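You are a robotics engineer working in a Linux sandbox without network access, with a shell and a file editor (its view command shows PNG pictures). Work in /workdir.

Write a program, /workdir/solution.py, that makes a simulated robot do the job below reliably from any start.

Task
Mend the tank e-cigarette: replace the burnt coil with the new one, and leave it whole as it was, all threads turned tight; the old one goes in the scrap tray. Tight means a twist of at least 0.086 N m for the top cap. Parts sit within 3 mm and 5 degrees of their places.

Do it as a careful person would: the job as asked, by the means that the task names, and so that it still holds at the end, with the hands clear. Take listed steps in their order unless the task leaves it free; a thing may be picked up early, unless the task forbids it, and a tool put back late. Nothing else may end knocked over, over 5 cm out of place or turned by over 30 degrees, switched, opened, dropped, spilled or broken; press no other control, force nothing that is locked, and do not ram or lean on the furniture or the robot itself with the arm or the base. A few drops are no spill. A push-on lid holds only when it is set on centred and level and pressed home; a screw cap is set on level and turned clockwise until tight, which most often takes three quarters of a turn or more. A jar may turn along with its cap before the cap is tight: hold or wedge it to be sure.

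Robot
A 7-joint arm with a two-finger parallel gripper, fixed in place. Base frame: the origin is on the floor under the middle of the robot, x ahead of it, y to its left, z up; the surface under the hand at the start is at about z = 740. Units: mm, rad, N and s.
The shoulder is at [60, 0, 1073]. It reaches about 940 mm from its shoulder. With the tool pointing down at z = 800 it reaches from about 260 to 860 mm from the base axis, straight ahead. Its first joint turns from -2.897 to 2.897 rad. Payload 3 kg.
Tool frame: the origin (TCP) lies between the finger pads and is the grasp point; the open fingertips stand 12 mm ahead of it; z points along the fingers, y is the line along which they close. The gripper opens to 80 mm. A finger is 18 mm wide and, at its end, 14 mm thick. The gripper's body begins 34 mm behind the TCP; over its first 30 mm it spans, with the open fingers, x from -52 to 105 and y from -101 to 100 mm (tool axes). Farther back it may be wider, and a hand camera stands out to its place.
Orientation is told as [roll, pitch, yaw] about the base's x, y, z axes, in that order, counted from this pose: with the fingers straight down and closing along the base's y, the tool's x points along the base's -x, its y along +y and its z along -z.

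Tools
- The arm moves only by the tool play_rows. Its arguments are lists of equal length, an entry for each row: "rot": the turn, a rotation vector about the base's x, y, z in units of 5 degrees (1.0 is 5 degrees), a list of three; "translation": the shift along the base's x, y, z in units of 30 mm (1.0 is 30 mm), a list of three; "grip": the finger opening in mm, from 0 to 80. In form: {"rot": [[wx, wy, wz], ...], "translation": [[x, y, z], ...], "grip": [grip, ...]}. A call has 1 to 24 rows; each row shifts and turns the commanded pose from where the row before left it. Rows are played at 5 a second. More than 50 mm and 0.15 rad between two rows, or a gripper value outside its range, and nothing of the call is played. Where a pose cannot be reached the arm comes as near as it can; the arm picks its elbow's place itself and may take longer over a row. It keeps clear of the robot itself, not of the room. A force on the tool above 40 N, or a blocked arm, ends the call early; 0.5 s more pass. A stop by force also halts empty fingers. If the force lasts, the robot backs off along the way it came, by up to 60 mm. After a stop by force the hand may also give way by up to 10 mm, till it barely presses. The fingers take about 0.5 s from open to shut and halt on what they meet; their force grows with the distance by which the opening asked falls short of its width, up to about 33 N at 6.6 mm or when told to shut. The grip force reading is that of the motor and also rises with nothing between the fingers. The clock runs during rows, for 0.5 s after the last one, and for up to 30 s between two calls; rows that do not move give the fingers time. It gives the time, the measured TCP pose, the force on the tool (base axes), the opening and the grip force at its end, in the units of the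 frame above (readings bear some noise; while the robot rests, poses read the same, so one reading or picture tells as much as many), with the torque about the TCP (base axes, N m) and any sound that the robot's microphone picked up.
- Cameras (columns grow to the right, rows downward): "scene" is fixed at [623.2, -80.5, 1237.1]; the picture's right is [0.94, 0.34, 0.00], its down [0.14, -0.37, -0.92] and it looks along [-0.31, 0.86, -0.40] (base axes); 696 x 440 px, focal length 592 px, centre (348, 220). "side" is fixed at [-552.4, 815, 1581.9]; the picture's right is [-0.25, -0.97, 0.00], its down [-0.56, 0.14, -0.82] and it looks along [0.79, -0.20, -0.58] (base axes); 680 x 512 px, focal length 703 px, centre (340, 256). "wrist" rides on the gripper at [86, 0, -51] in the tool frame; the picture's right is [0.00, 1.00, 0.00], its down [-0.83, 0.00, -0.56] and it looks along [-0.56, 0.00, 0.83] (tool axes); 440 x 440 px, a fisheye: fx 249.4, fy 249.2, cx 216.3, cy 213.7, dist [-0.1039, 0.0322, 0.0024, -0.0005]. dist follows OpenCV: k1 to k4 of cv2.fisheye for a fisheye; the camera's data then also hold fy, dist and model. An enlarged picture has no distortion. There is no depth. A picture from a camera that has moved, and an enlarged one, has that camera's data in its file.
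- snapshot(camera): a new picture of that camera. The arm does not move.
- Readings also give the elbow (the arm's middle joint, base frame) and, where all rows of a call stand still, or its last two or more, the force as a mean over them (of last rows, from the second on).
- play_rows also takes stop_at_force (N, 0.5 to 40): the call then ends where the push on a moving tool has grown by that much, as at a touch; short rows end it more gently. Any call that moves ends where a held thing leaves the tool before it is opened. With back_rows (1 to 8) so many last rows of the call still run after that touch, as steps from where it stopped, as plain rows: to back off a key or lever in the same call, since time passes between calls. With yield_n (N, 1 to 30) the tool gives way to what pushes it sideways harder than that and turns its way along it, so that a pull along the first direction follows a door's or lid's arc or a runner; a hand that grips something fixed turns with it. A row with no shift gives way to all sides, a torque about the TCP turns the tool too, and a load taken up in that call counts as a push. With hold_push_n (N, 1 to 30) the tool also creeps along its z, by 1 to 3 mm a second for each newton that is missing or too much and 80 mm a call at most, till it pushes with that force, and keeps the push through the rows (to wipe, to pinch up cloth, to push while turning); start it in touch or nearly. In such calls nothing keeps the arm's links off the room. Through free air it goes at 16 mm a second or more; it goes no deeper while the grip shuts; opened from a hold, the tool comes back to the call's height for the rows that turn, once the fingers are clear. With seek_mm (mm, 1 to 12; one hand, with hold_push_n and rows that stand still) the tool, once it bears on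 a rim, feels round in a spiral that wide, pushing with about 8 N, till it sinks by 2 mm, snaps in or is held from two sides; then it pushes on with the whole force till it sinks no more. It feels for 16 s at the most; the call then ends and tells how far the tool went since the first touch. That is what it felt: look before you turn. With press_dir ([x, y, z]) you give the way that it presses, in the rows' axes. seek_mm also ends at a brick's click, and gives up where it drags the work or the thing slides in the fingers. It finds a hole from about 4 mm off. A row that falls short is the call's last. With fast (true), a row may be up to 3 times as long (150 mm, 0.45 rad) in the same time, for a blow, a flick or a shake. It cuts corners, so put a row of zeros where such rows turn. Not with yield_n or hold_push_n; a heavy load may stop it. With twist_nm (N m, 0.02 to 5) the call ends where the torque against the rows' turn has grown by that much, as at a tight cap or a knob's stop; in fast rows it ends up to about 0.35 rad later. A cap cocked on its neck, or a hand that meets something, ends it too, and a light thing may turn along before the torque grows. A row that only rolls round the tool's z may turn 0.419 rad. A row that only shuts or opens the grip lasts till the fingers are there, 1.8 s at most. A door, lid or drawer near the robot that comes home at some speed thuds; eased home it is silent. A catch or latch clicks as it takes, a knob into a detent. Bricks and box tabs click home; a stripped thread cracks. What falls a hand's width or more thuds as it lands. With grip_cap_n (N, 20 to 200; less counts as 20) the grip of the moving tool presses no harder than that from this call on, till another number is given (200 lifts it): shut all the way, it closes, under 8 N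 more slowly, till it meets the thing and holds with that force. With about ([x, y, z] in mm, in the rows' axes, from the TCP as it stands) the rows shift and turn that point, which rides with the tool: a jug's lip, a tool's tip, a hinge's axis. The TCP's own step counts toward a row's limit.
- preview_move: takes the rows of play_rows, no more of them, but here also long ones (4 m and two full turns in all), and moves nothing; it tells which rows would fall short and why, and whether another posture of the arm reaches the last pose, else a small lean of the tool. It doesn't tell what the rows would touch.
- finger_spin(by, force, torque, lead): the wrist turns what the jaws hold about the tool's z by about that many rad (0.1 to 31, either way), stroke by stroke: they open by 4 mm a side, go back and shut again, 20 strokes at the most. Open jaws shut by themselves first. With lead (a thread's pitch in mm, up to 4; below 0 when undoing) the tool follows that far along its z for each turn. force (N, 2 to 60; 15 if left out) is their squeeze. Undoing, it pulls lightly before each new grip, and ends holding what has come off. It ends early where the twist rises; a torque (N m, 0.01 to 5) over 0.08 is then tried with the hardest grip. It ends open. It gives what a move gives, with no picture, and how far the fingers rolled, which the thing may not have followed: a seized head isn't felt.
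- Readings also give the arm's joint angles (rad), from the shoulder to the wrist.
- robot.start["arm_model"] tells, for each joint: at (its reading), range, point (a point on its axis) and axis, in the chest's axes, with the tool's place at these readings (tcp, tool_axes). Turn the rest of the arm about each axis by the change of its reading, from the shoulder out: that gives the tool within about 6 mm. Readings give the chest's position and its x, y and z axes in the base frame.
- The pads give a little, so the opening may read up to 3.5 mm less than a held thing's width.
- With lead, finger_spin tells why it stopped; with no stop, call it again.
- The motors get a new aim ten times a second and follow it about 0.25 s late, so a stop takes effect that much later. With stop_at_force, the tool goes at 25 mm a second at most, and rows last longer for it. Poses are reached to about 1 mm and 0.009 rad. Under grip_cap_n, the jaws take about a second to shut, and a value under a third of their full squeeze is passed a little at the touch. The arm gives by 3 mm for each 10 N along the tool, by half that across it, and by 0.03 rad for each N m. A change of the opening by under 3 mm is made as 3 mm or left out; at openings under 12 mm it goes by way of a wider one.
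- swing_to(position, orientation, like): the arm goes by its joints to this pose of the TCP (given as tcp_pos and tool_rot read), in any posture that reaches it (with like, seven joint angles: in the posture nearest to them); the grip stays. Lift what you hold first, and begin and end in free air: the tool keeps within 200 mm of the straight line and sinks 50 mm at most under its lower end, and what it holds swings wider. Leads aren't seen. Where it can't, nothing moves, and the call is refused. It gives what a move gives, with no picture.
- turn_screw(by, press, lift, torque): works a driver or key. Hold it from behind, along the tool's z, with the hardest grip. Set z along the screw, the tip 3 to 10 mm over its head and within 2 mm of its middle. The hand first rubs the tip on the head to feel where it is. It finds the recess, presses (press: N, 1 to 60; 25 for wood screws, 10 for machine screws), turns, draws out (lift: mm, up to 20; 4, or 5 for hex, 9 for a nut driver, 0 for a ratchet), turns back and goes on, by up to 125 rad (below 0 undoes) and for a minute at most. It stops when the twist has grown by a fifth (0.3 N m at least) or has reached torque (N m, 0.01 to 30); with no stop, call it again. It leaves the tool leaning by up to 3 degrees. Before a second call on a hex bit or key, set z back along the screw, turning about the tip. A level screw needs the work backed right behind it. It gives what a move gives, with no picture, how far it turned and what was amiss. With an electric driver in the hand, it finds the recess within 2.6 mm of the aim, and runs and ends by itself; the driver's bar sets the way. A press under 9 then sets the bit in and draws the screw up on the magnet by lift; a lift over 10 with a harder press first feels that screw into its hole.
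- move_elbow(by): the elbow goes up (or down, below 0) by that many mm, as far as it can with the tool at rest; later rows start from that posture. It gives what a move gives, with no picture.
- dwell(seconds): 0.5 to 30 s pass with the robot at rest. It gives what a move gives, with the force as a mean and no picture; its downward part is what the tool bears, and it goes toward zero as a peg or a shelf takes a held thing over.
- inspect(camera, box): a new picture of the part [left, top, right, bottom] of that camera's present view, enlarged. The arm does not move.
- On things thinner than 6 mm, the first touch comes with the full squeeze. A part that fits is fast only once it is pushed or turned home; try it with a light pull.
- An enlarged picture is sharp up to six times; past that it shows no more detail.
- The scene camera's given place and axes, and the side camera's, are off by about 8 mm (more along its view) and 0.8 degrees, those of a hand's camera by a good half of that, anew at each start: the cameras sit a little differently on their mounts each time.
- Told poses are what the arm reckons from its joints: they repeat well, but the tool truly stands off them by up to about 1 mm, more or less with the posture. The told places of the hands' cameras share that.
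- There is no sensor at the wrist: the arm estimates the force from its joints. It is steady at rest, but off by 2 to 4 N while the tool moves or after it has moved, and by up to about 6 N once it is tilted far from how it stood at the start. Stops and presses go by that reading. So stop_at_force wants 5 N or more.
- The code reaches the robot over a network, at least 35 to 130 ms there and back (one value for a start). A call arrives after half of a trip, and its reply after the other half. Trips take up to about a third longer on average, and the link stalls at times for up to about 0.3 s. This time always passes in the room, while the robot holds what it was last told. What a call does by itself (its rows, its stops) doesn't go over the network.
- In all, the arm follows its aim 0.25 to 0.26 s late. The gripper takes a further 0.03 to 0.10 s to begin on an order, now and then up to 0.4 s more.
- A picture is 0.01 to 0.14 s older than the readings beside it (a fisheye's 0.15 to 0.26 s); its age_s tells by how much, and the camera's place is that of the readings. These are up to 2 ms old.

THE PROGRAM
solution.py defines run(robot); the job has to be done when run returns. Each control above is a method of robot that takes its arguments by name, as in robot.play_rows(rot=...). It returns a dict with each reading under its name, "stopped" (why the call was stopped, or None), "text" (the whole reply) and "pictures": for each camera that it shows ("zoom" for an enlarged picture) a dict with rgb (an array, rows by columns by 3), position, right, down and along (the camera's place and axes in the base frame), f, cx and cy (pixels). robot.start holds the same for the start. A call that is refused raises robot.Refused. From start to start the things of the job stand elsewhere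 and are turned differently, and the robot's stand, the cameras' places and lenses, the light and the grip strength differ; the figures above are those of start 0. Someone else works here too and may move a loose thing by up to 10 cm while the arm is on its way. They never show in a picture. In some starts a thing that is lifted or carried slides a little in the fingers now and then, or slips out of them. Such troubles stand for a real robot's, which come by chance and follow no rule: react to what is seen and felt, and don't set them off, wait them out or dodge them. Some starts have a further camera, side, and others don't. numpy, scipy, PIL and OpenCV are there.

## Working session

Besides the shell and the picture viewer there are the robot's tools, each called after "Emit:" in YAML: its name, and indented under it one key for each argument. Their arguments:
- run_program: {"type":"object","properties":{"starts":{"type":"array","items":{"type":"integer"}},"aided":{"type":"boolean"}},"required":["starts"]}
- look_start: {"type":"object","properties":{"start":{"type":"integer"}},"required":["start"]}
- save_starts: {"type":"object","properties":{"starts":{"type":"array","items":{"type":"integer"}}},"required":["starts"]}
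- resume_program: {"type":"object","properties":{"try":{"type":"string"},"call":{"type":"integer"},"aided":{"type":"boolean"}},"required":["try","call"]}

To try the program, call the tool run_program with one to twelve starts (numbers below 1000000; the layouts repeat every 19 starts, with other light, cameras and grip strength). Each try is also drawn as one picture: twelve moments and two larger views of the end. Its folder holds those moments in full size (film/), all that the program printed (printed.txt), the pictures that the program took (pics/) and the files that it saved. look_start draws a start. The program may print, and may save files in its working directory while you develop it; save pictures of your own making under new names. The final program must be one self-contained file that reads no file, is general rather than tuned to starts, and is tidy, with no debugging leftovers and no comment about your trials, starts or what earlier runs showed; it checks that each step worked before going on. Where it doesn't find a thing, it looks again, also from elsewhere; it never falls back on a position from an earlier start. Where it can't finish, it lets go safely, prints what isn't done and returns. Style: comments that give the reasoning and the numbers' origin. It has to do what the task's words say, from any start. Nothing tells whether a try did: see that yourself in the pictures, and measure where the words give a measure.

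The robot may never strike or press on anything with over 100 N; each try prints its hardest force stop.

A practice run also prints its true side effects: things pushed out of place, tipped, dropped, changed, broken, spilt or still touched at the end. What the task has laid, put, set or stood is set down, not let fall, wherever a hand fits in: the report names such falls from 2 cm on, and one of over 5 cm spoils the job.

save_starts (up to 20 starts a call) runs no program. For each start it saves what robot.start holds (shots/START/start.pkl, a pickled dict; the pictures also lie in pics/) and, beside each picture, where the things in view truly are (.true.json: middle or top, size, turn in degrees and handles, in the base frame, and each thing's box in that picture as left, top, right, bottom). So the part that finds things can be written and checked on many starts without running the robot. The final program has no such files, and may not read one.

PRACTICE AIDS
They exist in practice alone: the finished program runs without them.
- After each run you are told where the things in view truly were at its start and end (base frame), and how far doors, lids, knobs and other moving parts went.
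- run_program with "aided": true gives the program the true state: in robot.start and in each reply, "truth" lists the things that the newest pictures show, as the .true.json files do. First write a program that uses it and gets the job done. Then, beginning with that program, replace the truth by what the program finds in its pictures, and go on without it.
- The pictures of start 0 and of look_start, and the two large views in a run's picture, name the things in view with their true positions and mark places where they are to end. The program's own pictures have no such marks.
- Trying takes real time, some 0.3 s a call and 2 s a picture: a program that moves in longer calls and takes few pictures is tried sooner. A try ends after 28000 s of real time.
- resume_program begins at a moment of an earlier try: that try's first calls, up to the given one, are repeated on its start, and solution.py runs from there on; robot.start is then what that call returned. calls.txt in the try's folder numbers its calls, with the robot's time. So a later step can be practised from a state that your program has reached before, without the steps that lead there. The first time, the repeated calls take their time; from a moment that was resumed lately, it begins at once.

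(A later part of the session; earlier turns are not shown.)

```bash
        self.to_do = []

    def mend(self):
        steps = [("find the e-cigarette, the tray and the new coil", self.survey),
                 ("unscrew the top cap", lambda: self.take_off(CAP, self.unscrew, self.park)),
                 ("lift off the glass", lambda: self.take_off(GLASS, lambda: None, self.park)),
                 ("put the burnt coil in the tray", self.scrap_old_coil),
                 ("push in the new coil", lambda: self.put_on(NEW_COIL)),
                 ("set the glass on", lambda: self.put_on(GLASS)),
                 ("screw the top cap tight", lambda: self.put_on(CAP))]
        self.to_do = [name for name, _ in steps]
        for name, step in steps:
            step()
            print("Done:", self.to_do.pop(0))

    def tries(self, what, attempt):
        """Run a step until it reports success."""
        for _ in range(TRIES):
            try:
                if attempt():
                    return
            except Mishap as mishap:
                print(f"While trying to {what}: {mishap}.")
                self.free_hand()
        raise Stuck(f"couldn't {what}")

    def free_hand(self):
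        """Set down what the fingers hold, if anything, and rise clear."""
        if self.arm.part:
            try:
                self.park()
            except Mishap:
                self.arm.lower(max(1.0, self.arm.p[2] - TABLE - 12), 6, step=8)
        self.arm.let_go()
        self.arm.go(self.arm.p + 45 * UP)

    # ---- getting about

    def travel(self, p, yaw, pitch=0.0):
        """Go up, across and down, at the lowest height at which the hand and its load clear everything."""
        arm = self.arm
        body = hand_points(round(max(arm.grip, arm.opening)))
        if arm.part:
            body = np.r_[body, arm.part.surface(arm.held)]
        for level in np.arange(max(arm.p[2], p[2]), TABLE + 500, 10):
            start, end = np.r_[arm.p[:2], level], np.r_[p[:2], level]
            corners = [(start, arm.yaw, arm.pitch), (end, yaw, pitch)]
            if (arm.pitch > 1) != (pitch > 1):
                corners.insert(1, ((start + end) / 2, azimuth(p) + YAW_BEFORE_LEVEL, 0.0))
            across = [corners[0]] + arm.way(corners, step=12)
            if level > TABLE + 310 or all(self.room.clearance(q + body @ tool_axes(*angles).T) > 8 for q, *angles in across):
                break
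        if arm.follow(arm.way([(arm.p, arm.yaw, arm.pitch), *corners, (np.array(p, float), yaw, pitch)])):
            raise Mishap("the arm was stopped on its way")

    def overviews(self, centre):
        """Carry the camera to three places over a point, high above the leaflet's board."""
        for ahead, left in ((-110, 0), (20, 130), (20, -130)):
            yaw = azimuth(centre)
            p = np.r_[(centre + ahead * heading(yaw) + left * heading(yaw + np.pi / 2))[:2], TABLE + 320]
            if self.arm.p[2] < p[2] - 5:
                self.arm.go(np.r_[self.arm.p[:2], p[2]])
            if self.arm.pitch > 1:
                self.arm.go(self.arm.p, azimuth(self.arm.p) + YAW_BEFORE_LEVEL, 0.0)
            self.arm.go(p, yaw, 0.0, step=40)
            yield self.eye.snapshot()

    # ---- finding things

    def survey(self):
        pictures = self.robot.start["pictures"].values()
        views = [View(pic, pic["position"], [pic["right"], pic["down"], pic["along"]]) for pic in pictures]
        hints = sorted((each for view in views for each in batteries(view)), key=lambda each: -each[0])
        # Failing those, look along the arc that the arm reaches.
        for hint in [point for _, point in hints[:4]] + [600 * heading(a) for a in (0.5, -0.3, 1.3, -1.1)]:
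            if self.find_tank(hint):
                break
        else:
            raise Stuck("no e-cigarette in sight")
        for view in self.overviews(self.room.base):
            self.room.add(view, self.eye)
            self.spot_tray(view)
        # Open nothing before the spare is known to be there.
        self.room.loose[NEW_COIL] = self.find(NEW_COIL)

    def find_tank(self, hint):
        for view in self.overviews(hint):
            if not self.eye.calibrate():
                continue
            for _, point in batteries(view)[:2]:
                # The tank stands 9 mm off the battery's middle, and the blue patch gives that to 15 mm.
                cap = self.eye.locate(CAP, [Pose([*point[:2], TABLE + BASE_HEIGHT + CAP.seat])], 28)
                if cap:
                    self.room = Room(np.r_[cap.foot[:2], TABLE + BASE_HEIGHT])
                    return True
        return False

    def spot_tray(self, view):
        """Note the tray's middle if the picture shows the whole of it, 110 by 80 mm and 22 high."""
        for px in view.blobs("orange"):
            rim = view.on_level(px, TABLE + 15)
            if np.isfinite(rim).all():
                middle, sides, _ = cv2.minAreaRect(rim[:, :2].astype(np.float32))
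                if 68 < min(sides) < 105 and 95 < max(sides) < 135 and np.linalg.norm(middle - self.room.base[:2]) < 450:
                    self.tray = np.r_[middle, TABLE + 4]
                    return True
        return False

    def in_tray(self, point):
        return self.tray is not None and np.linalg.norm((point - self.tray)[:2]) < 50

    def find(self, part):
        """Search the table for a part: first around the tank, then farther out."""
        base, yaw = self.room.base, azimuth(self.room.base)
        self.arm.set_grip(80)
        for centre in [base] + [base + 230 * heading(yaw + a) for a in (np.pi, 1.9, -1.9)]:
            for wide in self.overviews(centre):
                self.spot_tray(wide)
                floor = np.r_[centre[:2], TABLE]
                view = self.eye.zoom(floor[None], 230)
                column = view.project(np.linspace(base, base + self.room.stack * UP, 8))
                spots = [p for p in odd_spots(view, part, floor)
                         if self.room.lookup(self.room.to_tall, p)[0] > -15 and not self.eye.behind_hand(p)
                         and np.linalg.norm(column - view.project(p), axis=1).min() > 12 * view.scale(base)]
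                for spot in spots[:4]:
                    guesses = resting_poses(part, spot, self.tray[2] if self.in_tray(spot) else TABLE)
                    pose = self.eye.locate(part, guesses, 0.4 * part.length + 3, tilt=0.03)
                    if pose:
                        return pose
        raise Stuck(f"the {part.name} is nowhere in sight")

    def on_tank(self, part, reach=5):
        """Hover over the tank and look for a part on it."""
        base = self.room.base
        self.arm.set_grip(44)
        self.travel(base + (self.room.stack + 30) * UP, azimuth(base))
        return self.eye.locate(part, [Pose(base + (part.seat + rise) * UP) for rise in (0, 1.5, 3, 5)], reach, tilt=0.02)

    # ---- taking and setting down

    def hand_for(self, part, pose, grasp):
        """The TCP, yaw, pitch and opening for a grasp, and the width that the fingers should meet."""
        width = 2 * np.interp(part.hold, *part.outline.T)
        if stands(pose):
            pads, yaw = part.middle(pose) + (part.hold - part.length / 2) * UP, azimuth(pose.foot) + grasp.swing
        else:
            pads, yaw = pose.at(part.hold), np.arctan2(-pose.axis[1], -pose.axis[0]) + grasp.swing
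            if abs(np.sin(grasp.swing)) > 0.7:
                pads, width = part.middle(pose), part.length
        # The last joint's range is one full turn, with its middle 0.7 rad to the left of the arm.
        yaw = wrap_near(yaw, azimuth(pads) + 0.7)
        R = tool_axes(yaw, grasp.pitch)
        p = pads - R @ GROOVES
        lowest = (p + hand_points(round(width)) @ R.T)[:, 2].min()
        p[2] += max(0.0, part.surface(pose)[:, 2].min() + 1.3 - lowest)
        return (p, yaw, grasp.pitch, width + 16), width

    def choose_grasp(self, part, pose):
        """The plainest grasp that has room. The first is the one with which a part can go on the tank."""
        swings = [s * a for a in np.arange(0, 3.2, np.pi / 8) for s in (1, -1)] if stands(pose) else \
            [0, np.pi, np.pi / 2, -np.pi / 2, 0.4, -0.4, np.pi + 0.4, np.pi - 0.4]
        grasps = [Grasp(swing, pitch) for pitch in (0, 0.35, -0.35, 0.6) for swing in swings]
        for low_things, margin in ((True, 4), (True, 1), (False, 4), (False, 0)):
            for grasp in grasps:
                if self.room.hand_clearance(*self.hand_for(part, pose, grasp)[0], low_things) > margin:
                    return grasp
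        raise Stuck(f"the hand has no room to take the {part.name}")

    def grab(self, part, pose, grasp):
        """Come down on a part from 40 mm above it, looking on the way, and shut the fingers."""
        arm = self.arm
        (p, yaw, pitch, opening), width = self.hand_for(part, pose, grasp)
        arm.grip = opening
        self.travel(p + 40 * UP, yaw, pitch)
        for above, reach in ((40, 10), (0, 4)):
            turned = [pose.moved(0, turn(a * UP), part.middle(pose)) for a in (-0.2, -0.1, 0.1, 0.2)]
            pose = self.eye.locate(part, [pose] + ([] if stands(pose) else turned), reach, tilt=0.02)
            if pose is None:
                raise Mishap(f"the {part.name} isn't where it was")
            p, new_yaw = self.hand_for(part, pose, grasp)[0][:2]
            yaw = wrap_near(new_yaw, yaw)
            if above:
                arm.go(np.r_[p[:2], arm.p[2]], yaw, pitch)
                if arm.lower(arm.p[2] - p[2] - 1, 9, step=5):
                    raise Mishap(f"the hand met something on its way down to the {part.name}")
        arm.go_exactly(p, yaw, pitch)
        arm.set_grip(0, grip_cap_n=part.squeeze)
        if not -3.5 < arm.opening - width < 2.5:
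            raise Mishap(f"the fingers missed the {part.name}")
        arm.part, arm.held = part, pose.moved(-arm.R.T @ arm.p, arm.R.T)

    def pick_up(self, part):
        """Take a part from the table, as it lies. Returns whether it can go on the tank in this grasp."""
        pose = self.room.loose.pop(part, None) or self.find(part)
        # Look first from close by, from the side that faces the arm.
        self.arm.grip = 60
        self.travel(np.r_[part.middle(pose)[:2], TABLE + 150], azimuth(pose.foot))
        floor = self.tray[2] if self.in_tray(pose.foot) else TABLE
        pose = self.eye.locate(part, resting_poses(part, part.middle(pose), floor), 12, tilt=0.03)
        if pose is None:
            raise Mishap(f"the {part.name} isn't where it was")
        self.room.refresh(self.eye.snapshot(), self.eye)
        self.room.forget(part, pose)
        if part is GLASS and not stands(pose) and self.choose_grasp(part, pose) != (0, 0):
            pose = part.flipped(pose)  # its ends are alike
        grasp = self.choose_grasp(part, pose)
        self.grab(part, pose, grasp)
        self.arm.go(self.arm.p + 12 * UP)
        return grasp.pitch == 0 and (pose.axis[2] > 0.8 if stands(pose) else grasp.swing == 0)

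    def pitch_to_rest(self):
        """The hand's pitch at which the held part stands upright, lies level, or else will fall on its side."""
        x, y, z = self.arm.held.axis
        upright = np.arctan2(x, -z)
        if abs(y) > 0.7:
            return self.arm.pitch
        for pitch in (upright, wrap_near(upright - np.pi / 2, 0), wrap_near(upright + np.pi / 2, 0)):
            if abs(pitch) < 0.8:
                return pitch
        # It is upside down. It tips over from 0.5 rad, and the palm meets the table at 0.8.
        return 0.72

    def set_down(self, places, low_things=True):
        """Set the held part down at the first of these places where the hand has room."""
        arm, part = self.arm, self.arm.part
        self.eye.check_grip()
        pitch = self.pitch_to_rest()

        def hand_at(place, yaw):
            pose = arm.held.moved(0, tool_axes(yaw, pitch))
            return place - np.r_[part.middle(pose)[:2], part.surface(pose)[:, 2].min()]

        swings = [s * a for a in np.arange(0, 2, np.pi / 8) for s in (1, -1)]
        options = ((place, azimuth(place) + swing) for place in places for swing in swings)
        place, yaw = next(((place, yaw) for place, yaw in options if self.room.hand_clearance(
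            hand_at(place, yaw), yaw, pitch, arm.opening + 16, low_things) > 5), (None, None))
        if place is None:
            raise Mishap(f"there is no room to set the {part.name} down")
        self.travel(hand_at(place, yaw) + (12 if low_things else 30) * UP, yaw, pitch)
        self.eye.check_grip()
        pitch = self.pitch_to_rest()
        p = hand_at(place, yaw)
        arm.go(p + 10 * UP, yaw, pitch)
        for _ in range(3):
            # The reading may jump by 4 N as a move begins, which can end it early.
            arm.lower(arm.p[2] - p[2] + 1, 6)
            if arm.p[2] < p[2] + 1.5:
                break
        else:
            raise Mishap(f"something lies under the {part.name}")
        self.room.loose[part] = arm.carried
        arm.let_go()
        arm.go(arm.p + 40 * UP)

    def park(self):
        """Set the held part down on bare table near the tank, out of the way of what is still to come."""
        room, part = self.room, self.arm.part
        yaw = azimuth(room.base)
        if self.arm.pitch < 1:
            room.refresh(self.eye.snapshot(), self.eye)
        keep_off = [(other.middle(pose), 70) for other, pose in room.loose.items()]
        # Only the cap stands high enough to meet the palm as it takes a coil, or the level wrist.
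        keep_off += [(pose.foot, 135) for other, pose in room.loose.items() if {part, other} == {CAP, NEW_COIL}]
        if part is CAP:
            keep_off += [(room.base - back * heading(yaw + LEVEL_YAW + np.pi), 80) for back in (120, 200, 280)]
        near = 100 if stands(self.arm.carried) else 160  # a lying part may have to be taken at any yaw
        places = [np.r_[(room.base + r * heading(yaw + np.pi + s * a))[:2], TABLE]
                  for r in range(near, 300, 25) for a in np.arange(0, 1.8, 0.25) for s in (-1, 1)]
        self.set_down([p for p in places if room.lookup(room.to_low, p)[0] > 35
                       and all(np.linalg.norm((p - q)[:2]) > gap for q, gap in keep_off)])

    # ---- taking the tank apart

    def take_off(self, part, loosen, put_away):
        room = self.room
        under = {CAP: GLASS.seat + GLASS.length, GLASS: OLD_COIL.seat + OLD_COIL.length, OLD_COIL: 16}[part]
        gripped = False

        def attempt():
            nonlocal gripped
            pose = self.on_tank(part)
            if pose is None:
                if gripped:
                    room.stack = under
                return gripped
            self.grab(part, pose, Grasp(0, 0))
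            if not gripped:
                room.base = self.arm.carried.foot - part.seat * UP
            gripped = True
            loosen()
            self.arm.go(self.arm.p + (room.base[2] + under + 10 - self.arm.carried.foot[2]) * UP, step=10)
            whole, room.stack = room.stack, under
            try:
                put_away()
            except Mishap:
                room.stack = whole  # it may have fallen back on
                raise
            return True

        self.tries(f"take off the {part.name}", attempt)

    def unscrew(self):
        """The thread is 2.5 turns long; a call lasts a minute at most."""
        for _ in range(4):
            if "come off" in self.arm.spin(by=-20, force=25, lead=-THREAD_PITCH):
                self.arm.set_grip(0, grip_cap_n=CAP.squeeze)
                return
        self.arm.let_go()
        raise Mishap("the cap didn't come off its thread")

    def twist_out(self):
        """Free the coil from the base's bore.

        Its O-ring holds more than the battery weighs, and the battery stands loose in its holder: a straight
        pull lifts it out. Twisted to and fro under a slight lift, the coil creeps out by 2 mm a rad.
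        """
        arm = self.arm
        p, yaw = arm.p, arm.yaw
        for stroke in range(1, 25):
            arm.go(p + min(1.5 + stroke, 8) * UP, yaw + stroke % 2, 0.0)
            if stroke >= 8 and stroke % 2 == 0:
                base = self.eye.locate(BASE, [Pose(self.room.base + rise * UP) for rise in range(9)], 2)
                if base and base.foot[2] < self.room.base[2] + 1.5:
                    return
        arm.lower(8, 8)
        arm.let_go()
        raise Mishap("the burnt coil sticks in the base")

    def into_tray(self):
        """Look at the tray once more from close by, as it is loose, and set the held coil in it."""
        arm = self.arm
        pitch = self.pitch_to_rest()

        def look():
            self.travel(np.r_[self.tray[:2], max(arm.p[2], TABLE + 130)], azimuth(self.tray), pitch)
            return self.spot_tray(self.eye.snapshot())

        if self.tray is None or not look():
            if not any(self.spot_tray(view) for view in self.overviews(self.room.base)):
                raise Stuck("the scrap tray is nowhere in sight")
            look()
        self.set_down([self.tray], low_things=False)

    def scrap_old_coil(self):
        self.take_off(OLD_COIL, self.twist_out, self.into_tray)

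        def attempt():
            pose = self.room.loose.get(OLD_COIL) or self.find(OLD_COIL)
            self.room.loose[OLD_COIL] = pose
            if not self.in_tray(OLD_COIL.middle(pose)):
                self.pick_up(OLD_COIL)
                self.into_tray()
            return True

        self.tries("put the burnt coil in the tray", attempt)

    # ---- building the tank up

    def put_on(self, part):
        room, arm = self.room, self.arm
        under, over = room.stack, part.seat + part.length
        maybe_on = False

        def attempt():
            nonlocal maybe_on
            pose = self.on_tank(part) if maybe_on else None
            if pose:
                self.grab(part, pose, Grasp(0, 0))
                arm.go(arm.p + (0 if part is CAP else 12) * UP)
            else:
                room.stack, maybe_on = under, False
                while not self.pick_up(part):
                    self.park()
            room.stack, maybe_on = under, True
            try:
                if not (pose and part is CAP):
                    self.mount(part)
                if part is CAP:
                    self.screw_tight()
            finally:
                room.stack = under if arm.part else over + 5
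            return self.seated(part)

        self.tries(f"put the {part.name} on", attempt)
        room.stack = over

    def mount(self, part):
        """Bring the held part over the tank, line it up by sight and lower it home."""
        arm, room, eye = self.arm, self.room, self.eye

        def hand_at(foot):
            pitch = np.arctan2(arm.held.axis[0], -arm.held.axis[2])
            yaw = azimuth(foot) + (LEVEL_YAW if pitch > 1 else 0)
            return foot - tool_axes(yaw, pitch) @ arm.held.foot, yaw, pitch

        eye.check_grip()
        # From 30 mm over the stack the camera sees the base past the held part.
        self.travel(*hand_at(room.base + (room.stack + 30) * UP))
        for _ in range(3):
            arm.go(*hand_at(room.base + (room.stack + 30) * UP))
            below = GLASS if part is CAP else BASE
            seen = eye.locate(below, [Pose(room.base + below.seat * UP)], 5)
            if seen is None:
                raise Mishap(f"the {below.name} can't be made out under the {part.name}")
            base = seen.foot - below.seat * UP
            p, yaw, pitch = hand_at(base + (room.stack + 3) * UP)
            arm.go(p, yaw, pitch)
            if not eye.check_grip():
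                raise Mishap(f"the {part.name} can't be made out in the fingers")
            arm.go_exactly(*hand_at(base + (room.stack + 3) * UP))
            # The cap comes to rest on the start of its thread, 2.3 mm high. The coil's O-ring takes 12 N,
            # under which the arm gives by 3 mm.
            home = base[2] + part.seat + (2.3 if part is CAP else 0)
            force, give = (15, 5) if part is NEW_COIL else (7, 1.5)
            for _ in range(2):
                arm.lower(arm.carried.foot[2] - home + give, force, step=1.0)
                if arm.carried.foot[2] < home + 1.3:
                    if part is not CAP or abs(pitch) > 0.03:
                        arm.let_go()
                        arm.go(arm.p + 25 * UP)
                    return
        raise Mishap(f"the {part.name} doesn't go home")

    def screw_tight(self):
        arm = self.arm
        if not arm.part:
            self.room.stack = CAP.seat + CAP.length + 3
            pose = self.on_tank(CAP)
            if pose is None:
                raise Mishap("the cap didn't stay on the tank")
            self.grab(CAP, pose, Grasp(0, 0))
        arm.part = None  # finger_spin ends open
        for _ in range(5):
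            if "twist at the wrist rose" in arm.spin(by=20, force=25, torque=TIGHT, lead=THREAD_PITCH):
                arm.set_grip(44)
                return
        raise Mishap("the cap turns without getting tight")

    def seated(self, part):
        """Whether the part sits on the tank at its height; a coil that isn't pushed home stands 4 mm proud."""
        pose = self.on_tank(part)
        if pose is None:
            raise Mishap(f"the {part.name} isn't on the tank")
        off = pose.foot - self.room.base - part.seat * UP
        return np.hypot(*off[:2]) < 2.5 and off[2] < 1.3 and pose.axis[2] > np.cos(np.radians(4))

    def stand_clear(self):
        self.free_hand()
        self.arm.go(np.r_[self.arm.p[:2], max(self.arm.p[2], TABLE + 300)])


def run(robot):
    job = Job(robot)
    try:
        job.mend()
    except (Stuck, Mishap, robot.Refused) as reason:
        print(f"Stopped: {reason}. Not done: {'; '.join(job.to_do)}.")
    job.stand_clear()
EOF
cat > dev/debug.py <<'EOF'


# ======== development only ========
import time as _t
_N=[0]
_bf=best_fit
def best_fit(view, model, guesses, frame, reach, slack, screen):
    t=_t.process_time(); fit=_bf(view, model, guesses, frame, reach, slack, screen); _N[0]+=1
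    name=getattr(model,'name','fingers')
    print('   fit%03d %-10s n=%d reach=%.0f foot %s axis %s edges %.2f colour %.2f  (%.1f px/mm, %.1fs)'%(_N[0],name,len(guesses),reach,fit.pose.foot.round(2),fit.pose.axis.round(3),fit.edges,fit.colour,view.scale(fit.pose.foot),_t.process_time()-t))
    im=(255*np.clip(view.rgb/220,0,1)**.75).astype(np.uint8)[:,:,::-1].copy()
    for p in view.project(model.drawing(fit.pose,view,screen)[0]):
        if abs(p).max()<2000: cv2.circle(im,tuple(np.round(p*16).astype(int)),12,(0,255,255),-1,cv2.LINE_AA,4)
    cv2.putText(im,'%d %s %.2f %.2f'%(_N[0],name,fit.edges,fit.colour),(4,434),0,.6,(255,255,255),2)
    cv2.imwrite('fit%03d.jpg'%_N[0],im)
    return fit
class _Spy:
    def __init__(s,r): s.r=r; s.start=r.start; s.Refused=r.Refused; s.n=0; s.truth={}
    def __getattr__(s,k):
        f=getattr(s.r,k)
        def call(**a):
            r=f(**a); s.n+=1
            for t in r.get('truth') or []: s.truth[t['name']]=t
            if 'tcp_pos' in r and k not in('inspect','snapshot'):
                o={x:y for x,y in a.items() if x not in('rot','translation','grip')}
                extra=' '.join(l for l in r['text'].split('\n') if not l.startswith(('time_s','tcp_pos','tool_rot','wrist_force','torque','opening','gripper_force','joint','elbow','chest','mean force')))
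                print('%3d t=%.0f %s n=%d %s p=%s q7=%.2f o=%.1f F=%s %s'%(s.n,r['time_s'],k[:6],len(a.get('grip',[])),o or '',r['tcp_pos'],r['joint angles'][6],r['opening'],r['wrist_force'],extra[:260]))
            return r
        return call
_cg=Eye.check_grip
def _check(self):
    ok=_cg(self); print('      held',self.arm.held.foot.round(2),self.arm.held.axis.round(3),ok); return ok
Eye.check_grip=_check
_cal=Eye.calibrate
def _calib(self):
    ok=_cal(self); print('      camera',self.at.round(2),np.degrees(Rotation.from_matrix(self.axes@CAMERA_AXES.T).as_rotvec()).round(2),ok); return ok
Eye.calibrate=_calib
_add=Room.add
def _add2(self,view,eye):
    _add(self,view,eye); cv2.imwrite('map.png',np.dstack([(self.to_tall<0)*255,self.bare*120,(self.to_low<0)*200]).astype(np.uint8)[::-1])
Room.add=_add2
_run=run
def run(robot):
    np.set_printoptions(suppress=True)
    _run(_Spy(robot))
EOF
cat > dev/t1.py <<'EOF'
import sys,pickle,json; sys.path.insert(0,'src')
from prog import *
for n in list(range(38))+[1000]:
    st=pickle.load(open(f'shots/{n}/start.pkl','rb'))
    T=[t for t in json.load(open(f'shots/{n}/pics/000_scene.true.json'))['things'] if t['name']=='top cap'][0]['centre']
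    out=[]
    for k,pic in st['pictures'].items():
        v=View(pic,pic['position'],[pic['right'],pic['down'],pic['along']])
        out+=[(round(float(s),2),k,int(np.linalg.norm((p-T)[:2]))) for s,p in batteries(v)]
    print(n,sorted(out,reverse=True)[:5])
EOF
python dev/t1.py
```

```text
0 [(0.92, 'wrist', 15), (0.85, 'side', 32), (0.84, 'scene', 45)]
1 [(0.75, 'scene', 28), (0.46, 'wrist', 29)]
2 [(0.89, 'side', 12), (0.87, 'wrist', 18), (0.76, 'scene', 51)]
3 [(0.87, 'side', 32), (0.78, 'wrist', 30), (0.73, 'scene', 39)]
4 [(0.87, 'wrist', 19), (0.87, 'side', 13), (0.84, 'scene', 70)]
5 [(0.71, 'wrist', 37), (0.68, 'scene', 17), (0.67, 'side', 12)]
6 [(0.93, 'side', 33), (0.92, 'wrist', 21), (0.75, 'scene', 41)]
7 [(0.85, 'side', 40), (0.77, 'wrist', 30), (0.73, 'scene', 31)]
8 [(0.9, 'wrist', 15), (0.79, 'side', 29), (0.71, 'scene', 17), (0.15, 'side', 148)]
9 [(0.72, 'side', 26), (0.62, 'scene', 31), (0.46, 'wrist', 28)]
10 [(0.91, 'side', 18), (0.89, 'wrist', 21), (0.65, 'scene', 87)]
11 [(0.86, 'wrist', 27), (0.85, 'side', 6), (0.75, 'scene', 17)]
12 [(0.83, 'side', 18), (0.76, 'scene', 69), (0.73, 'wrist', 17)]
13 [(0.94, 'wrist', 15), (0.88, 'side', 31), (0.66, 'scene', 14)]
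14 [(0.69, 'side', 14), (0.63, 'scene', 52), (0.52, 'wrist', 35)]
15 [(0.87, 'side', 14), (0.81, 'wrist', 14), (0.63, 'scene', 28)]
16 [(0.92, 'wrist', 16), (0.84, 'side', 13), (0.61, 'scene', 59)]
17 [(0.89, 'wrist', 22), (0.87, 'side', 30), (0.78, 'scene', 31)]
18 [(0.87, 'wrist', 16), (0.81, 'side', 2), (0.63, 'scene', 5)]
19 [(0.91, 'side', 5), (0.85, 'wrist', 35)]
20 [(0.73, 'scene', 34)]
21 [(0.91, 'wrist', 19), (0.89, 'side', 8), (0.77, 'scene', 34)]
22 [(0.87, 'side', 32), (0.79, 'wrist', 15), (0.74, 'scene', 52)]
23 [(0.9, 'wrist', 13), (0.88, 'scene', 56), (0.84, 'side', 25)]
24 [(0.71, 'side', 26), (0.67, 'wrist', 18), (0.58, 'scene', 17)]
25 [(0.93, 'wrist', 19), (0.89, 'side', 15), (0.7, 'scene', 56), (0.19, 'wrist', 256)]
26 [(0.87, 'side', 11), (0.8, 'wrist', 17), (0.75, 'scene', 20)]
27 [(0.88, 'side', 27), (0.81, 'scene', 30), (0.65, 'wrist', 28)]
28 [(0.8, 'side', 8), (0.57, 'scene', 10), (0.5, 'wrist', 11)]
29 [(0.9, 'side', 26), (0.76, 'scene', 28)]
30 [(0.91, 'side', 13), (0.89, 'wrist', 42), (0.77, 'scene', 40)]
31 [(0.91, 'wrist', 12), (0.88, 'side', 15), (0.72, 'scene', 22)]
32 [(0.95, 'side', 11), (0.85, 'wrist', 22), (0.7, 'scene', 17)]
33 [(0.68, 'side', 32), (0.66, 'scene', 30), (0.61, 'wrist', 31)]
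34 [(0.87, 'wrist', 23), (0.87, 'side', 43), (0.5, 'scene', 37)]
35 [(0.91, 'side', 24), (0.88, 'wrist', 15), (0.75, 'scene', 46)]
36 [(0.9, 'side', 15), (0.59, 'wrist', 16), (0.59, 'scene', 26)]
37 [(0.83, 'side', 26), (0.76, 'wrist', 25), (0.7, 'scene', 58)]
1000 [(0.93, 'wrist', 17), (0.81, 'side', 31), (0.73, 'scene', 34)]
```

```bash
cd /workdir; ls; wc -l src/prog.py dev/debug.py; sed -n 1,330p src/prog.py
```

```text
dev
pics
runs
shots
solution.py
src
start0
 1189 src/prog.py
   45 dev/debug.py
 1234 total
"""Replace the burnt coil of a tank e-cigarette.

The tank is a stack: a base on the battery, the coil pushed into the base, the glass set over it and
the top cap screwed down on both. The cap and the glass are taken off and stood on the table, the burnt
coil is twisted out and set in the tray, and the stack is built up again with the new coil.

All parts are turned, so each is found by fitting its circles and walls to an enlarged picture from the
hand's camera. Each step looks before it grips, looks again at what it holds, and is checked afterwards;
a part that was moved or has slipped is searched for and taken up as it lies.
Units are mm, rad and N. Sizes of the parts and of the hand were measured in close pictures.
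"""
from collections import namedtuple
from functools import cached_property, lru_cache

import cv2
import numpy as np
from scipy.spatial.transform import Rotation

UP = np.array([0.0, 0.0, 1.0])
TABLE = 740.0  # the height of the work surface
TABLE_RGB = np.array([75.0, 100.0, 80.0])  # pictures are balanced so that the table has this colour
SHOULDER = np.array([60.0, 0.0])

# The hand, in tool axes. Boxes are (lowest corner, highest corner).
CAMERA_AT = np.array([86.0, 0.0, -51.0])
CAMERA_AXES = np.array([[0, 1, 0], [-0.82687, 0, -0.56239], [-0.56239, 0, 0.82687]])
PALM = [((-30, -101, -100), (30, 101, -34)), ((-52, -22, -90), (-28, 22, -44))]
CAMERA_AND_WRIST = [((30, -18, -90), (105, 18, -44)), ((-55, -55, -230), (55, 55, -100))]
GROOVES = np.array([0.0, 0.0, 5.5])  # the pads' V-grooves cross here, and centre a round part

# Pointing level, the hand reaches the tank when it comes in 55 degrees askew to the arm. It gets
# there without running the last joint into its stop by way of a yaw of -1 rad. Both count from the arm.
LEVEL_YAW = np.radians(55 - 180)
YAW_BEFORE_LEVEL = -1.0

# The task asks for 0.086 N m. The wrist's torque is only an estimate, so ask for twice that.
TIGHT = 0.17
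THREAD_PITCH = 0.85
TRIES = 6


class Mishap(Exception):
    """A step went wrong in a way that a fresh look and another try may put right."""


class Stuck(Exception):
    """The job can't be finished."""


def unit(v):
    return v / np.maximum(np.linalg.norm(v, axis=-1, keepdims=True), 1e-9)


def turn(rotvec):
    return Rotation.from_rotvec(rotvec).as_matrix()


def heading(angle):
    return np.array([np.cos(angle), np.sin(angle), 0.0])


def azimuth(point):
    return np.arctan2(*(point[:2] - SHOULDER)[::-1])


def wrap_near(angle, other):
    return other + (angle - other + np.pi) % (2 * np.pi) - np.pi


def tool_axes(yaw, pitch=0.0):
    """At pitch 0 the fingers point down and the camera sits opposite the heading `yaw`."""
    return turn(yaw * UP) @ turn([0, pitch, 0]) @ np.diag([-1.0, 1.0, -1.0])


def ramp(x, zero, one):
    """A soft threshold: 0 at `zero`, 1 at `one` and beyond."""
    return np.clip((x - zero) / (one - zero), 0, 1)


def sample(image, px):
    """The image's values at a 2-D array of pixel positions; 0 outside it."""
    px = np.clip(px, -9, 9999).astype(np.float32)
    return cv2.remap(image, px[..., 0], px[..., 1], cv2.INTER_LINEAR)


def opened(mask, width):
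    """What is left of a mask where a disc of this width, in pixels, fits into it."""
    inner = cv2.distanceTransform(mask.astype(np.uint8), cv2.DIST_L2, 5) > width / 2
    return mask & (cv2.distanceTransform((~inner).astype(np.uint8), cv2.DIST_L2, 5) <= width / 2 + 1)


# ---------------------------------------------------------------- pictures

class View:
    """A picture with its camera's pose; the rows of `axes` are right, down and along."""

    def __init__(self, pic, eye, axes, gain=1.0):
        self.eye, self.axes = np.array(eye), np.array(axes)
        self.focal = np.array([pic["f"], pic.get("fy", pic["f"])])
        self.centre = np.array([pic["cx"], pic["cy"]])
        self.dist = pic["dist"] if pic.get("model") == "fisheye" else None
        # The green table is in nearly every picture and serves as a grey card.
        few = cv2.blur(pic["rgb"], (5, 5))[::4, ::4].reshape(-1, 3) * gain
        table = (few[:, 1] > 1.13 * few[:, 0]) & (few[:, 1] > 1.02 * few[:, 2]) & (few[:, 1] > 20)
        self.gain = gain * TABLE_RGB / np.median(few[table], axis=0) if table.mean() > 0.08 else gain
        self.rgb = (pic["rgb"] * self.gain).astype(np.float32)

    def project(self, points):
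        q = (points - self.eye) @ self.axes.T
        if self.dist is None:
            flat = q[..., :2] / np.maximum(q[..., 2:], 1e-6)
        else:
            angle = np.arctan2(np.linalg.norm(q[..., :2], axis=-1, keepdims=True), q[..., 2:])
            flat = unit(q[..., :2]) * angle * np.polyval([*self.dist[::-1], 1], angle ** 2)
        return flat * self.focal + self.centre

    def on_level(self, px, z):
        """The points at height z that these pixels show; nan where a ray doesn't fall."""
        flat = (np.asarray(px, float).reshape(-1, 2) - self.centre) / self.focal
        if self.dist is None:
            rays = np.c_[flat, np.ones(len(flat))]
        else:
            bent = angle = np.linalg.norm(flat, axis=1, keepdims=True)
            for _ in range(8):
                angle = bent / np.polyval([*self.dist[::-1], 1], angle ** 2)
            rays = np.c_[unit(flat) * np.sin(angle), np.cos(angle)]
        rays = unit(rays @ self.axes)
        return self.eye + rays * (z - self.eye[2]) / np.where(rays[:, 2:] < -0.1, rays[:, 2:], np.nan)

    def scale(self, point):
        """Pixels per mm at a point."""
        offset = point - self.eye
        return self.focal[0] / (offset @ self.axes[2] if self.dist is None else np.linalg.norm(offset))

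    def shows(self, px):
        inside = ((px > 4) & (px < np.array(self.rgb.shape[1::-1]) - 5)).all(-1)
        # The corners of a fisheye picture are black.
        return inside if self.dist is None else inside & (np.linalg.norm(px - self.centre, axis=-1) < 235)

    @cached_property
    def colours(self):
        """How well each pixel fits each colour, 0 to 1.

        Log ratios of the channels don't change with shade. As (red/green, blue/green) they read about:
        table (-0.3, -0.2), O-rings (1.1, 0), tray (0.85, -0.6), glass (0, -0.5), battery (-0.6, 0.45).
        """
        r, g, b = np.log(cv2.GaussianBlur(self.rgb, (0, 0), 0.8) + 6).transpose(2, 0, 1)
        warm, cool, light = r - g, b - g, np.exp((r + g + b) / 3) - 6
        return {
            "green": ramp(warm, -0.10, -0.18) * ramp(cool, 0.02, -0.06) * ramp(cool, -0.52, -0.42),
            "blue": ramp(cool, 0.12, 0.26) * ramp(warm, -0.15, -0.30),
            "orange": ramp(warm, 0.45, 0.60) * ramp(cool, -0.20, -0.32),
            "red": ramp(warm, 0.25, 0.50) * ramp(cool + 0.25 * warm, -0.20, -0.05),
            "amber": ramp(cool, -0.26, -0.38) * ramp(warm, -0.22, -0.10) * ramp(warm, 0.50, 0.35),
            "dark": ramp(light, 65, 45) * ramp(warm, -0.25, -0.15),
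            "pale": ramp(light, 45, 65) * ramp(warm, 0.35, 0.2),
        }

    def blobs(self, colour):
        """The pixels, as (column, row), of each patch of a colour."""
        mask = cv2.morphologyEx((self.colours[colour] > 0.5).astype(np.uint8), cv2.MORPH_CLOSE, np.ones((3, 3)))
        count, labels, stats, _ = cv2.connectedComponentsWithStats(mask)
        return [np.argwhere(labels == k)[:, ::-1] for k in range(1, count) if stats[k, cv2.CC_STAT_AREA] > 25]

    @cached_property
    def slopes(self):
        smooth = cv2.GaussianBlur(self.rgb, (0, 0), 1.1)
        return cv2.Sobel(smooth, -1, 1, 0) / 8, cv2.Sobel(smooth, -1, 0, 1) / 8

    @cached_property
    def grain(self):
        """The slope that noise alone gives: most of a picture is plain surface."""
        return 0.2 + float(np.percentile(np.linalg.norm(np.dstack(self.slopes), axis=2), 30))

    @cached_property
    def crests(self):
        """Thin edges, as vectors at twice their normal's angle so that polarity doesn't count."""
        gx, gy = self.slopes
        double = np.dstack([(gx * gx - gy * gy).sum(2), 2 * (gx * gy).sum(2)])
        strength = np.sqrt(np.linalg.norm(double, axis=2))
        angle = np.arctan2(double[..., 1], double[..., 0]) / 2
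        normal = np.dstack([np.cos(angle), np.sin(angle)])
        px = np.dstack(np.meshgrid(np.arange(gx.shape[1]), np.arange(gx.shape[0])))
        near, far = ([sample(strength, px + side * step * normal) for side in (-1, 1)] for step in (1, 3))
        # Shading slopes as well, but evenly; an edge stands out from the slope 3 px beside it.
        rise = np.maximum(strength - np.minimum(*far), 0) * (strength >= np.maximum(*near))
        return (unit(double) * (rise ** 2 / (rise ** 2 + (1.5 * self.grain) ** 2))[..., None]).astype(np.float32)

    def normals(self, points, tangents):
        """Where points of a contour lie in the picture, and the contour's normals there."""
        px = self.project(points)
        along = unit(self.project(points + 0.1 * tangents) - px)
        return px, np.c_[along[:, 1], -along[:, 0]]

    def edges(self, px, normals, reach):
        """The best edge within `reach` pixels along each normal: its distance and its weight."""
        steps = np.linspace(-reach, reach, 2 * int(3 * reach) + 1)
        gx, gy = (sample(s, px[:, None] + steps[:, None] * normals[:, None]) for s in self.slopes)
        across = np.linalg.norm(gx * normals[:, None, :1] + gy * normals[:, None, 1:], axis=2)
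        clean = (across ** 2 / ((gx * gx + gy * gy).sum(2) + 2 * self.grain ** 2)) ** 2
        peak = np.zeros(across.shape, bool)
        peak[:, 1:-1] = (across[:, 1:-1] >= across[:, :-2]) & (across[:, 1:-1] > across[:, 2:])
        best = (peak * np.sqrt(across) * clean * np.exp(-(steps / reach) ** 2)).argmax(1)
        return steps[best], (peak * clean)[np.arange(len(px)), best]


# ---------------------------------------------------------------- models, and fitting them to pictures

class Pose:
    """Where a part is: the middle of its lower end, and its axis toward the upper end.

    `side`, a direction across the axis, matters only for what isn't round.
    """

    def __init__(self, foot, axis=UP, side=(0, 0, 0)):
        self.foot, self.axis, self.side = np.array(foot, float), unit(np.array(axis, float)), np.array(side, float)

    def at(self, z):
        return self.foot + z * self.axis

    def moved(self, shift, R=np.eye(3), about=np.zeros(3)):
        return Pose(about + R @ (self.foot - about) + shift, R @ self.axis, R @ self.side)


class Part:
    """A turned part, with z along its axis from its lower end.

    outline: (z, r) of its outside; rims: (r, z) of circles that show as edges; walls: (r, from z, to z)
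    of cylinders; marks: (colour, r, z) of coloured circles, the most telling one first; seat: the height of
    its lower end over the base's in the tank; hold: the z at which the pads take it; squeeze: the grip force.
    """

    def __init__(self, name, outline, rims, walls, marks, seat=0.0, hold=0.0, squeeze=33):
        self.name, self.outline = name, np.array(outline, float)
        self.rims, self.walls, self.marks = rims, walls, marks
        self.seat, self.hold, self.squeeze = seat, hold, squeeze
        self.length, self.radius = self.outline.max(0)

    def middle(self, pose):
        return pose.at(self.length / 2)

    def flipped(self, pose):
        return Pose(pose.at(self.length), -pose.axis)

    def surface(self, pose):
        """Points on the part's outside."""
        across = np.linalg.svd(pose.axis[None])[2][1:]
        circle = np.array([heading(a)[:2] for a in np.linspace(0, 2 * np.pi, 16, endpoint=False)]) @ across
        return np.concatenate([pose.at(z) + r * circle for z, r in self.outline])

    def hides(self, pose, points, eye):
        """Which of these points the part hides from the eye."""
        rays = unit(eye - points)
        size = np.hypot(self.length / 2, self.radius)
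        first = np.maximum(0.6, ((self.middle(pose) - points) * rays).sum(1) - size)
        sight = (points - pose.foot)[:, None] + rays[:, None] * (first[:, None] + np.arange(0, 2 * size, 0.8))[..., None]
        z = sight @ pose.axis
        r = np.linalg.norm(sight - z[..., None] * pose.axis, axis=-1)
        return (r < np.interp(z, *self.outline.T, left=0, right=0) - 0.3).any(1)

    def drawing(self, pose, view, screen):
        """What the view should show: contour points with their tangents, and points by colour."""
        to_eye = view.eye - pose.foot
        front = unit(to_eye - pose.axis * (to_eye @ pose.axis))
        side = np.cross(pose.axis, front)

        def on_wall(r, z, angle):
            out = np.cos(angle)[:, None] * front + np.sin(angle)[:, None] * side
            return pose.foot + np.reshape(z, (-1, 1)) * pose.axis + r * out, np.cross(pose.axis, out)

        def seen(points):
            return ~(self.hides(pose, points, view.eye) | screen(points))

        lines = [on_wall(r, z, np.linspace(-np.pi, np.pi, int(5 * r) + 12, endpoint=False)) for r, z in self.rims]
        for r, low, high in self.walls:
            z = np.arange(low, high, 0.8)
            grazing = np.full(len(z), np.arccos(r / max(to_eye @ front, r)))
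            lines += [(on_wall(r, z, s * grazing)[0], np.tile(pose.axis, (len(z), 1))) for s in (-1, 1)]
        points, tangents = (np.concatenate(each) for each in zip(*lines))
        # Only the near side of a mark: toward its ends it blurs into the background.
        marks = [(colour, on_wall(r, z, np.linspace(-1, 1, 15))[0]) for colour, r, z in self.marks]
        marks = [(colour, p[seen(p)]) for colour, p in marks]
        keep = seen(points)
        return points[keep], tangents[keep], [(colour, p) for colour, p in marks if len(p) > 2]


class Fingers:
    """The straight edges of the black pads and the white fingers; the pose is the tool's."""

    # For one finger, in tool axes, with y counted outward from the pad's face.
    EDGES = [((7.75, 9.36, -2), (7.75, 9.36, 10)), ((7.75, 1.5, 12), (7.75, 8.5, 12)),
             ((6, 8.02, -3.63), (-7, 8.02, -3.63)), ((-8.4, 1.5, -3.85), (-9.1, 7, -3.7)),
             ((7.7, 14.29, -2), (7.65, 14.29, 9))]
    MARKS = [("dark", (7.75, 7, -2), (7.75, 7, 10)), ("pale", (7.7, 12, -2), (7.7, 12, 10))]
    length = 8.0

    def __init__(self, opening):
        self.opening = opening

    def middle(self, pose):
        return pose.at(self.length / 2)

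    def drawing(self, pose, view, screen):
        R = np.c_[np.cross(pose.side, pose.axis), pose.side, pose.axis]

        def both(a, b):
            line = np.linspace(a, b, 12) + [0, self.opening / 2, 0]
            return pose.foot + np.array([line, line * [1, -1, 1]]) @ R.T

        lines = np.concatenate([both(a, b) for a, b in self.EDGES])
        tangents = unit(np.gradient(lines, axis=1))
        marks = [(colour, both(a, b).reshape(-1, 3)) for colour, a, b in self.MARKS]
        return lines.reshape(-1, 3), tangents.reshape(-1, 3), marks


BASE = Part(
    "base",
    outline=[(0, 12.8), (8.5, 12.7), (8.51, 10.2), (10.7, 10.2), (12, 8.9), (12.01, 7.3), (15.1, 7.3)],
    rims=[(12.85, 0), (12.7, 8.5), (10.3, 9.3), (10.15, 10.7), (8.9, 12), (7.33, 15.9)],
    walls=[(13, 1, 6)], marks=[("red", 10.3, 10)])
COIL = dict(
    outline=[(0, 5.3), (0.75, 6), (6.64, 6), (6.65, 7.1), (8.7, 7.1), (8.71, 6.5), (19.95, 6.5), (20.65, 5.75)],
    rims=[(6, 0.75), (6, 2.4), (6, 3.6), (7.15, 6.65), (7.15, 8.7), (6.5, 17.8), (6.5, 19), (6.5, 19.95),
          (5, 20.7), (2.5, 20.7)],
    walls=[(6, 1, 6), (6.5, 9, 17)], seat=9.2, hold=16.3)
RED_RINGS = [("red", 6.5, 18.4), ("red", 6, 3)]
NEW_COIL = Part("new coil", marks=RED_RINGS + [("pale", 6.5, 16.5)], **COIL)
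OLD_COIL = Part("burnt coil", marks=RED_RINGS + [("dark", 6.5, 16.5)], **COIL)
GLASS = Part(
    "glass", outline=[(0, 12.5), (23.95, 12.5)], rims=[(12.55, 0.1), (12.5, 24), (11, 24)],
```

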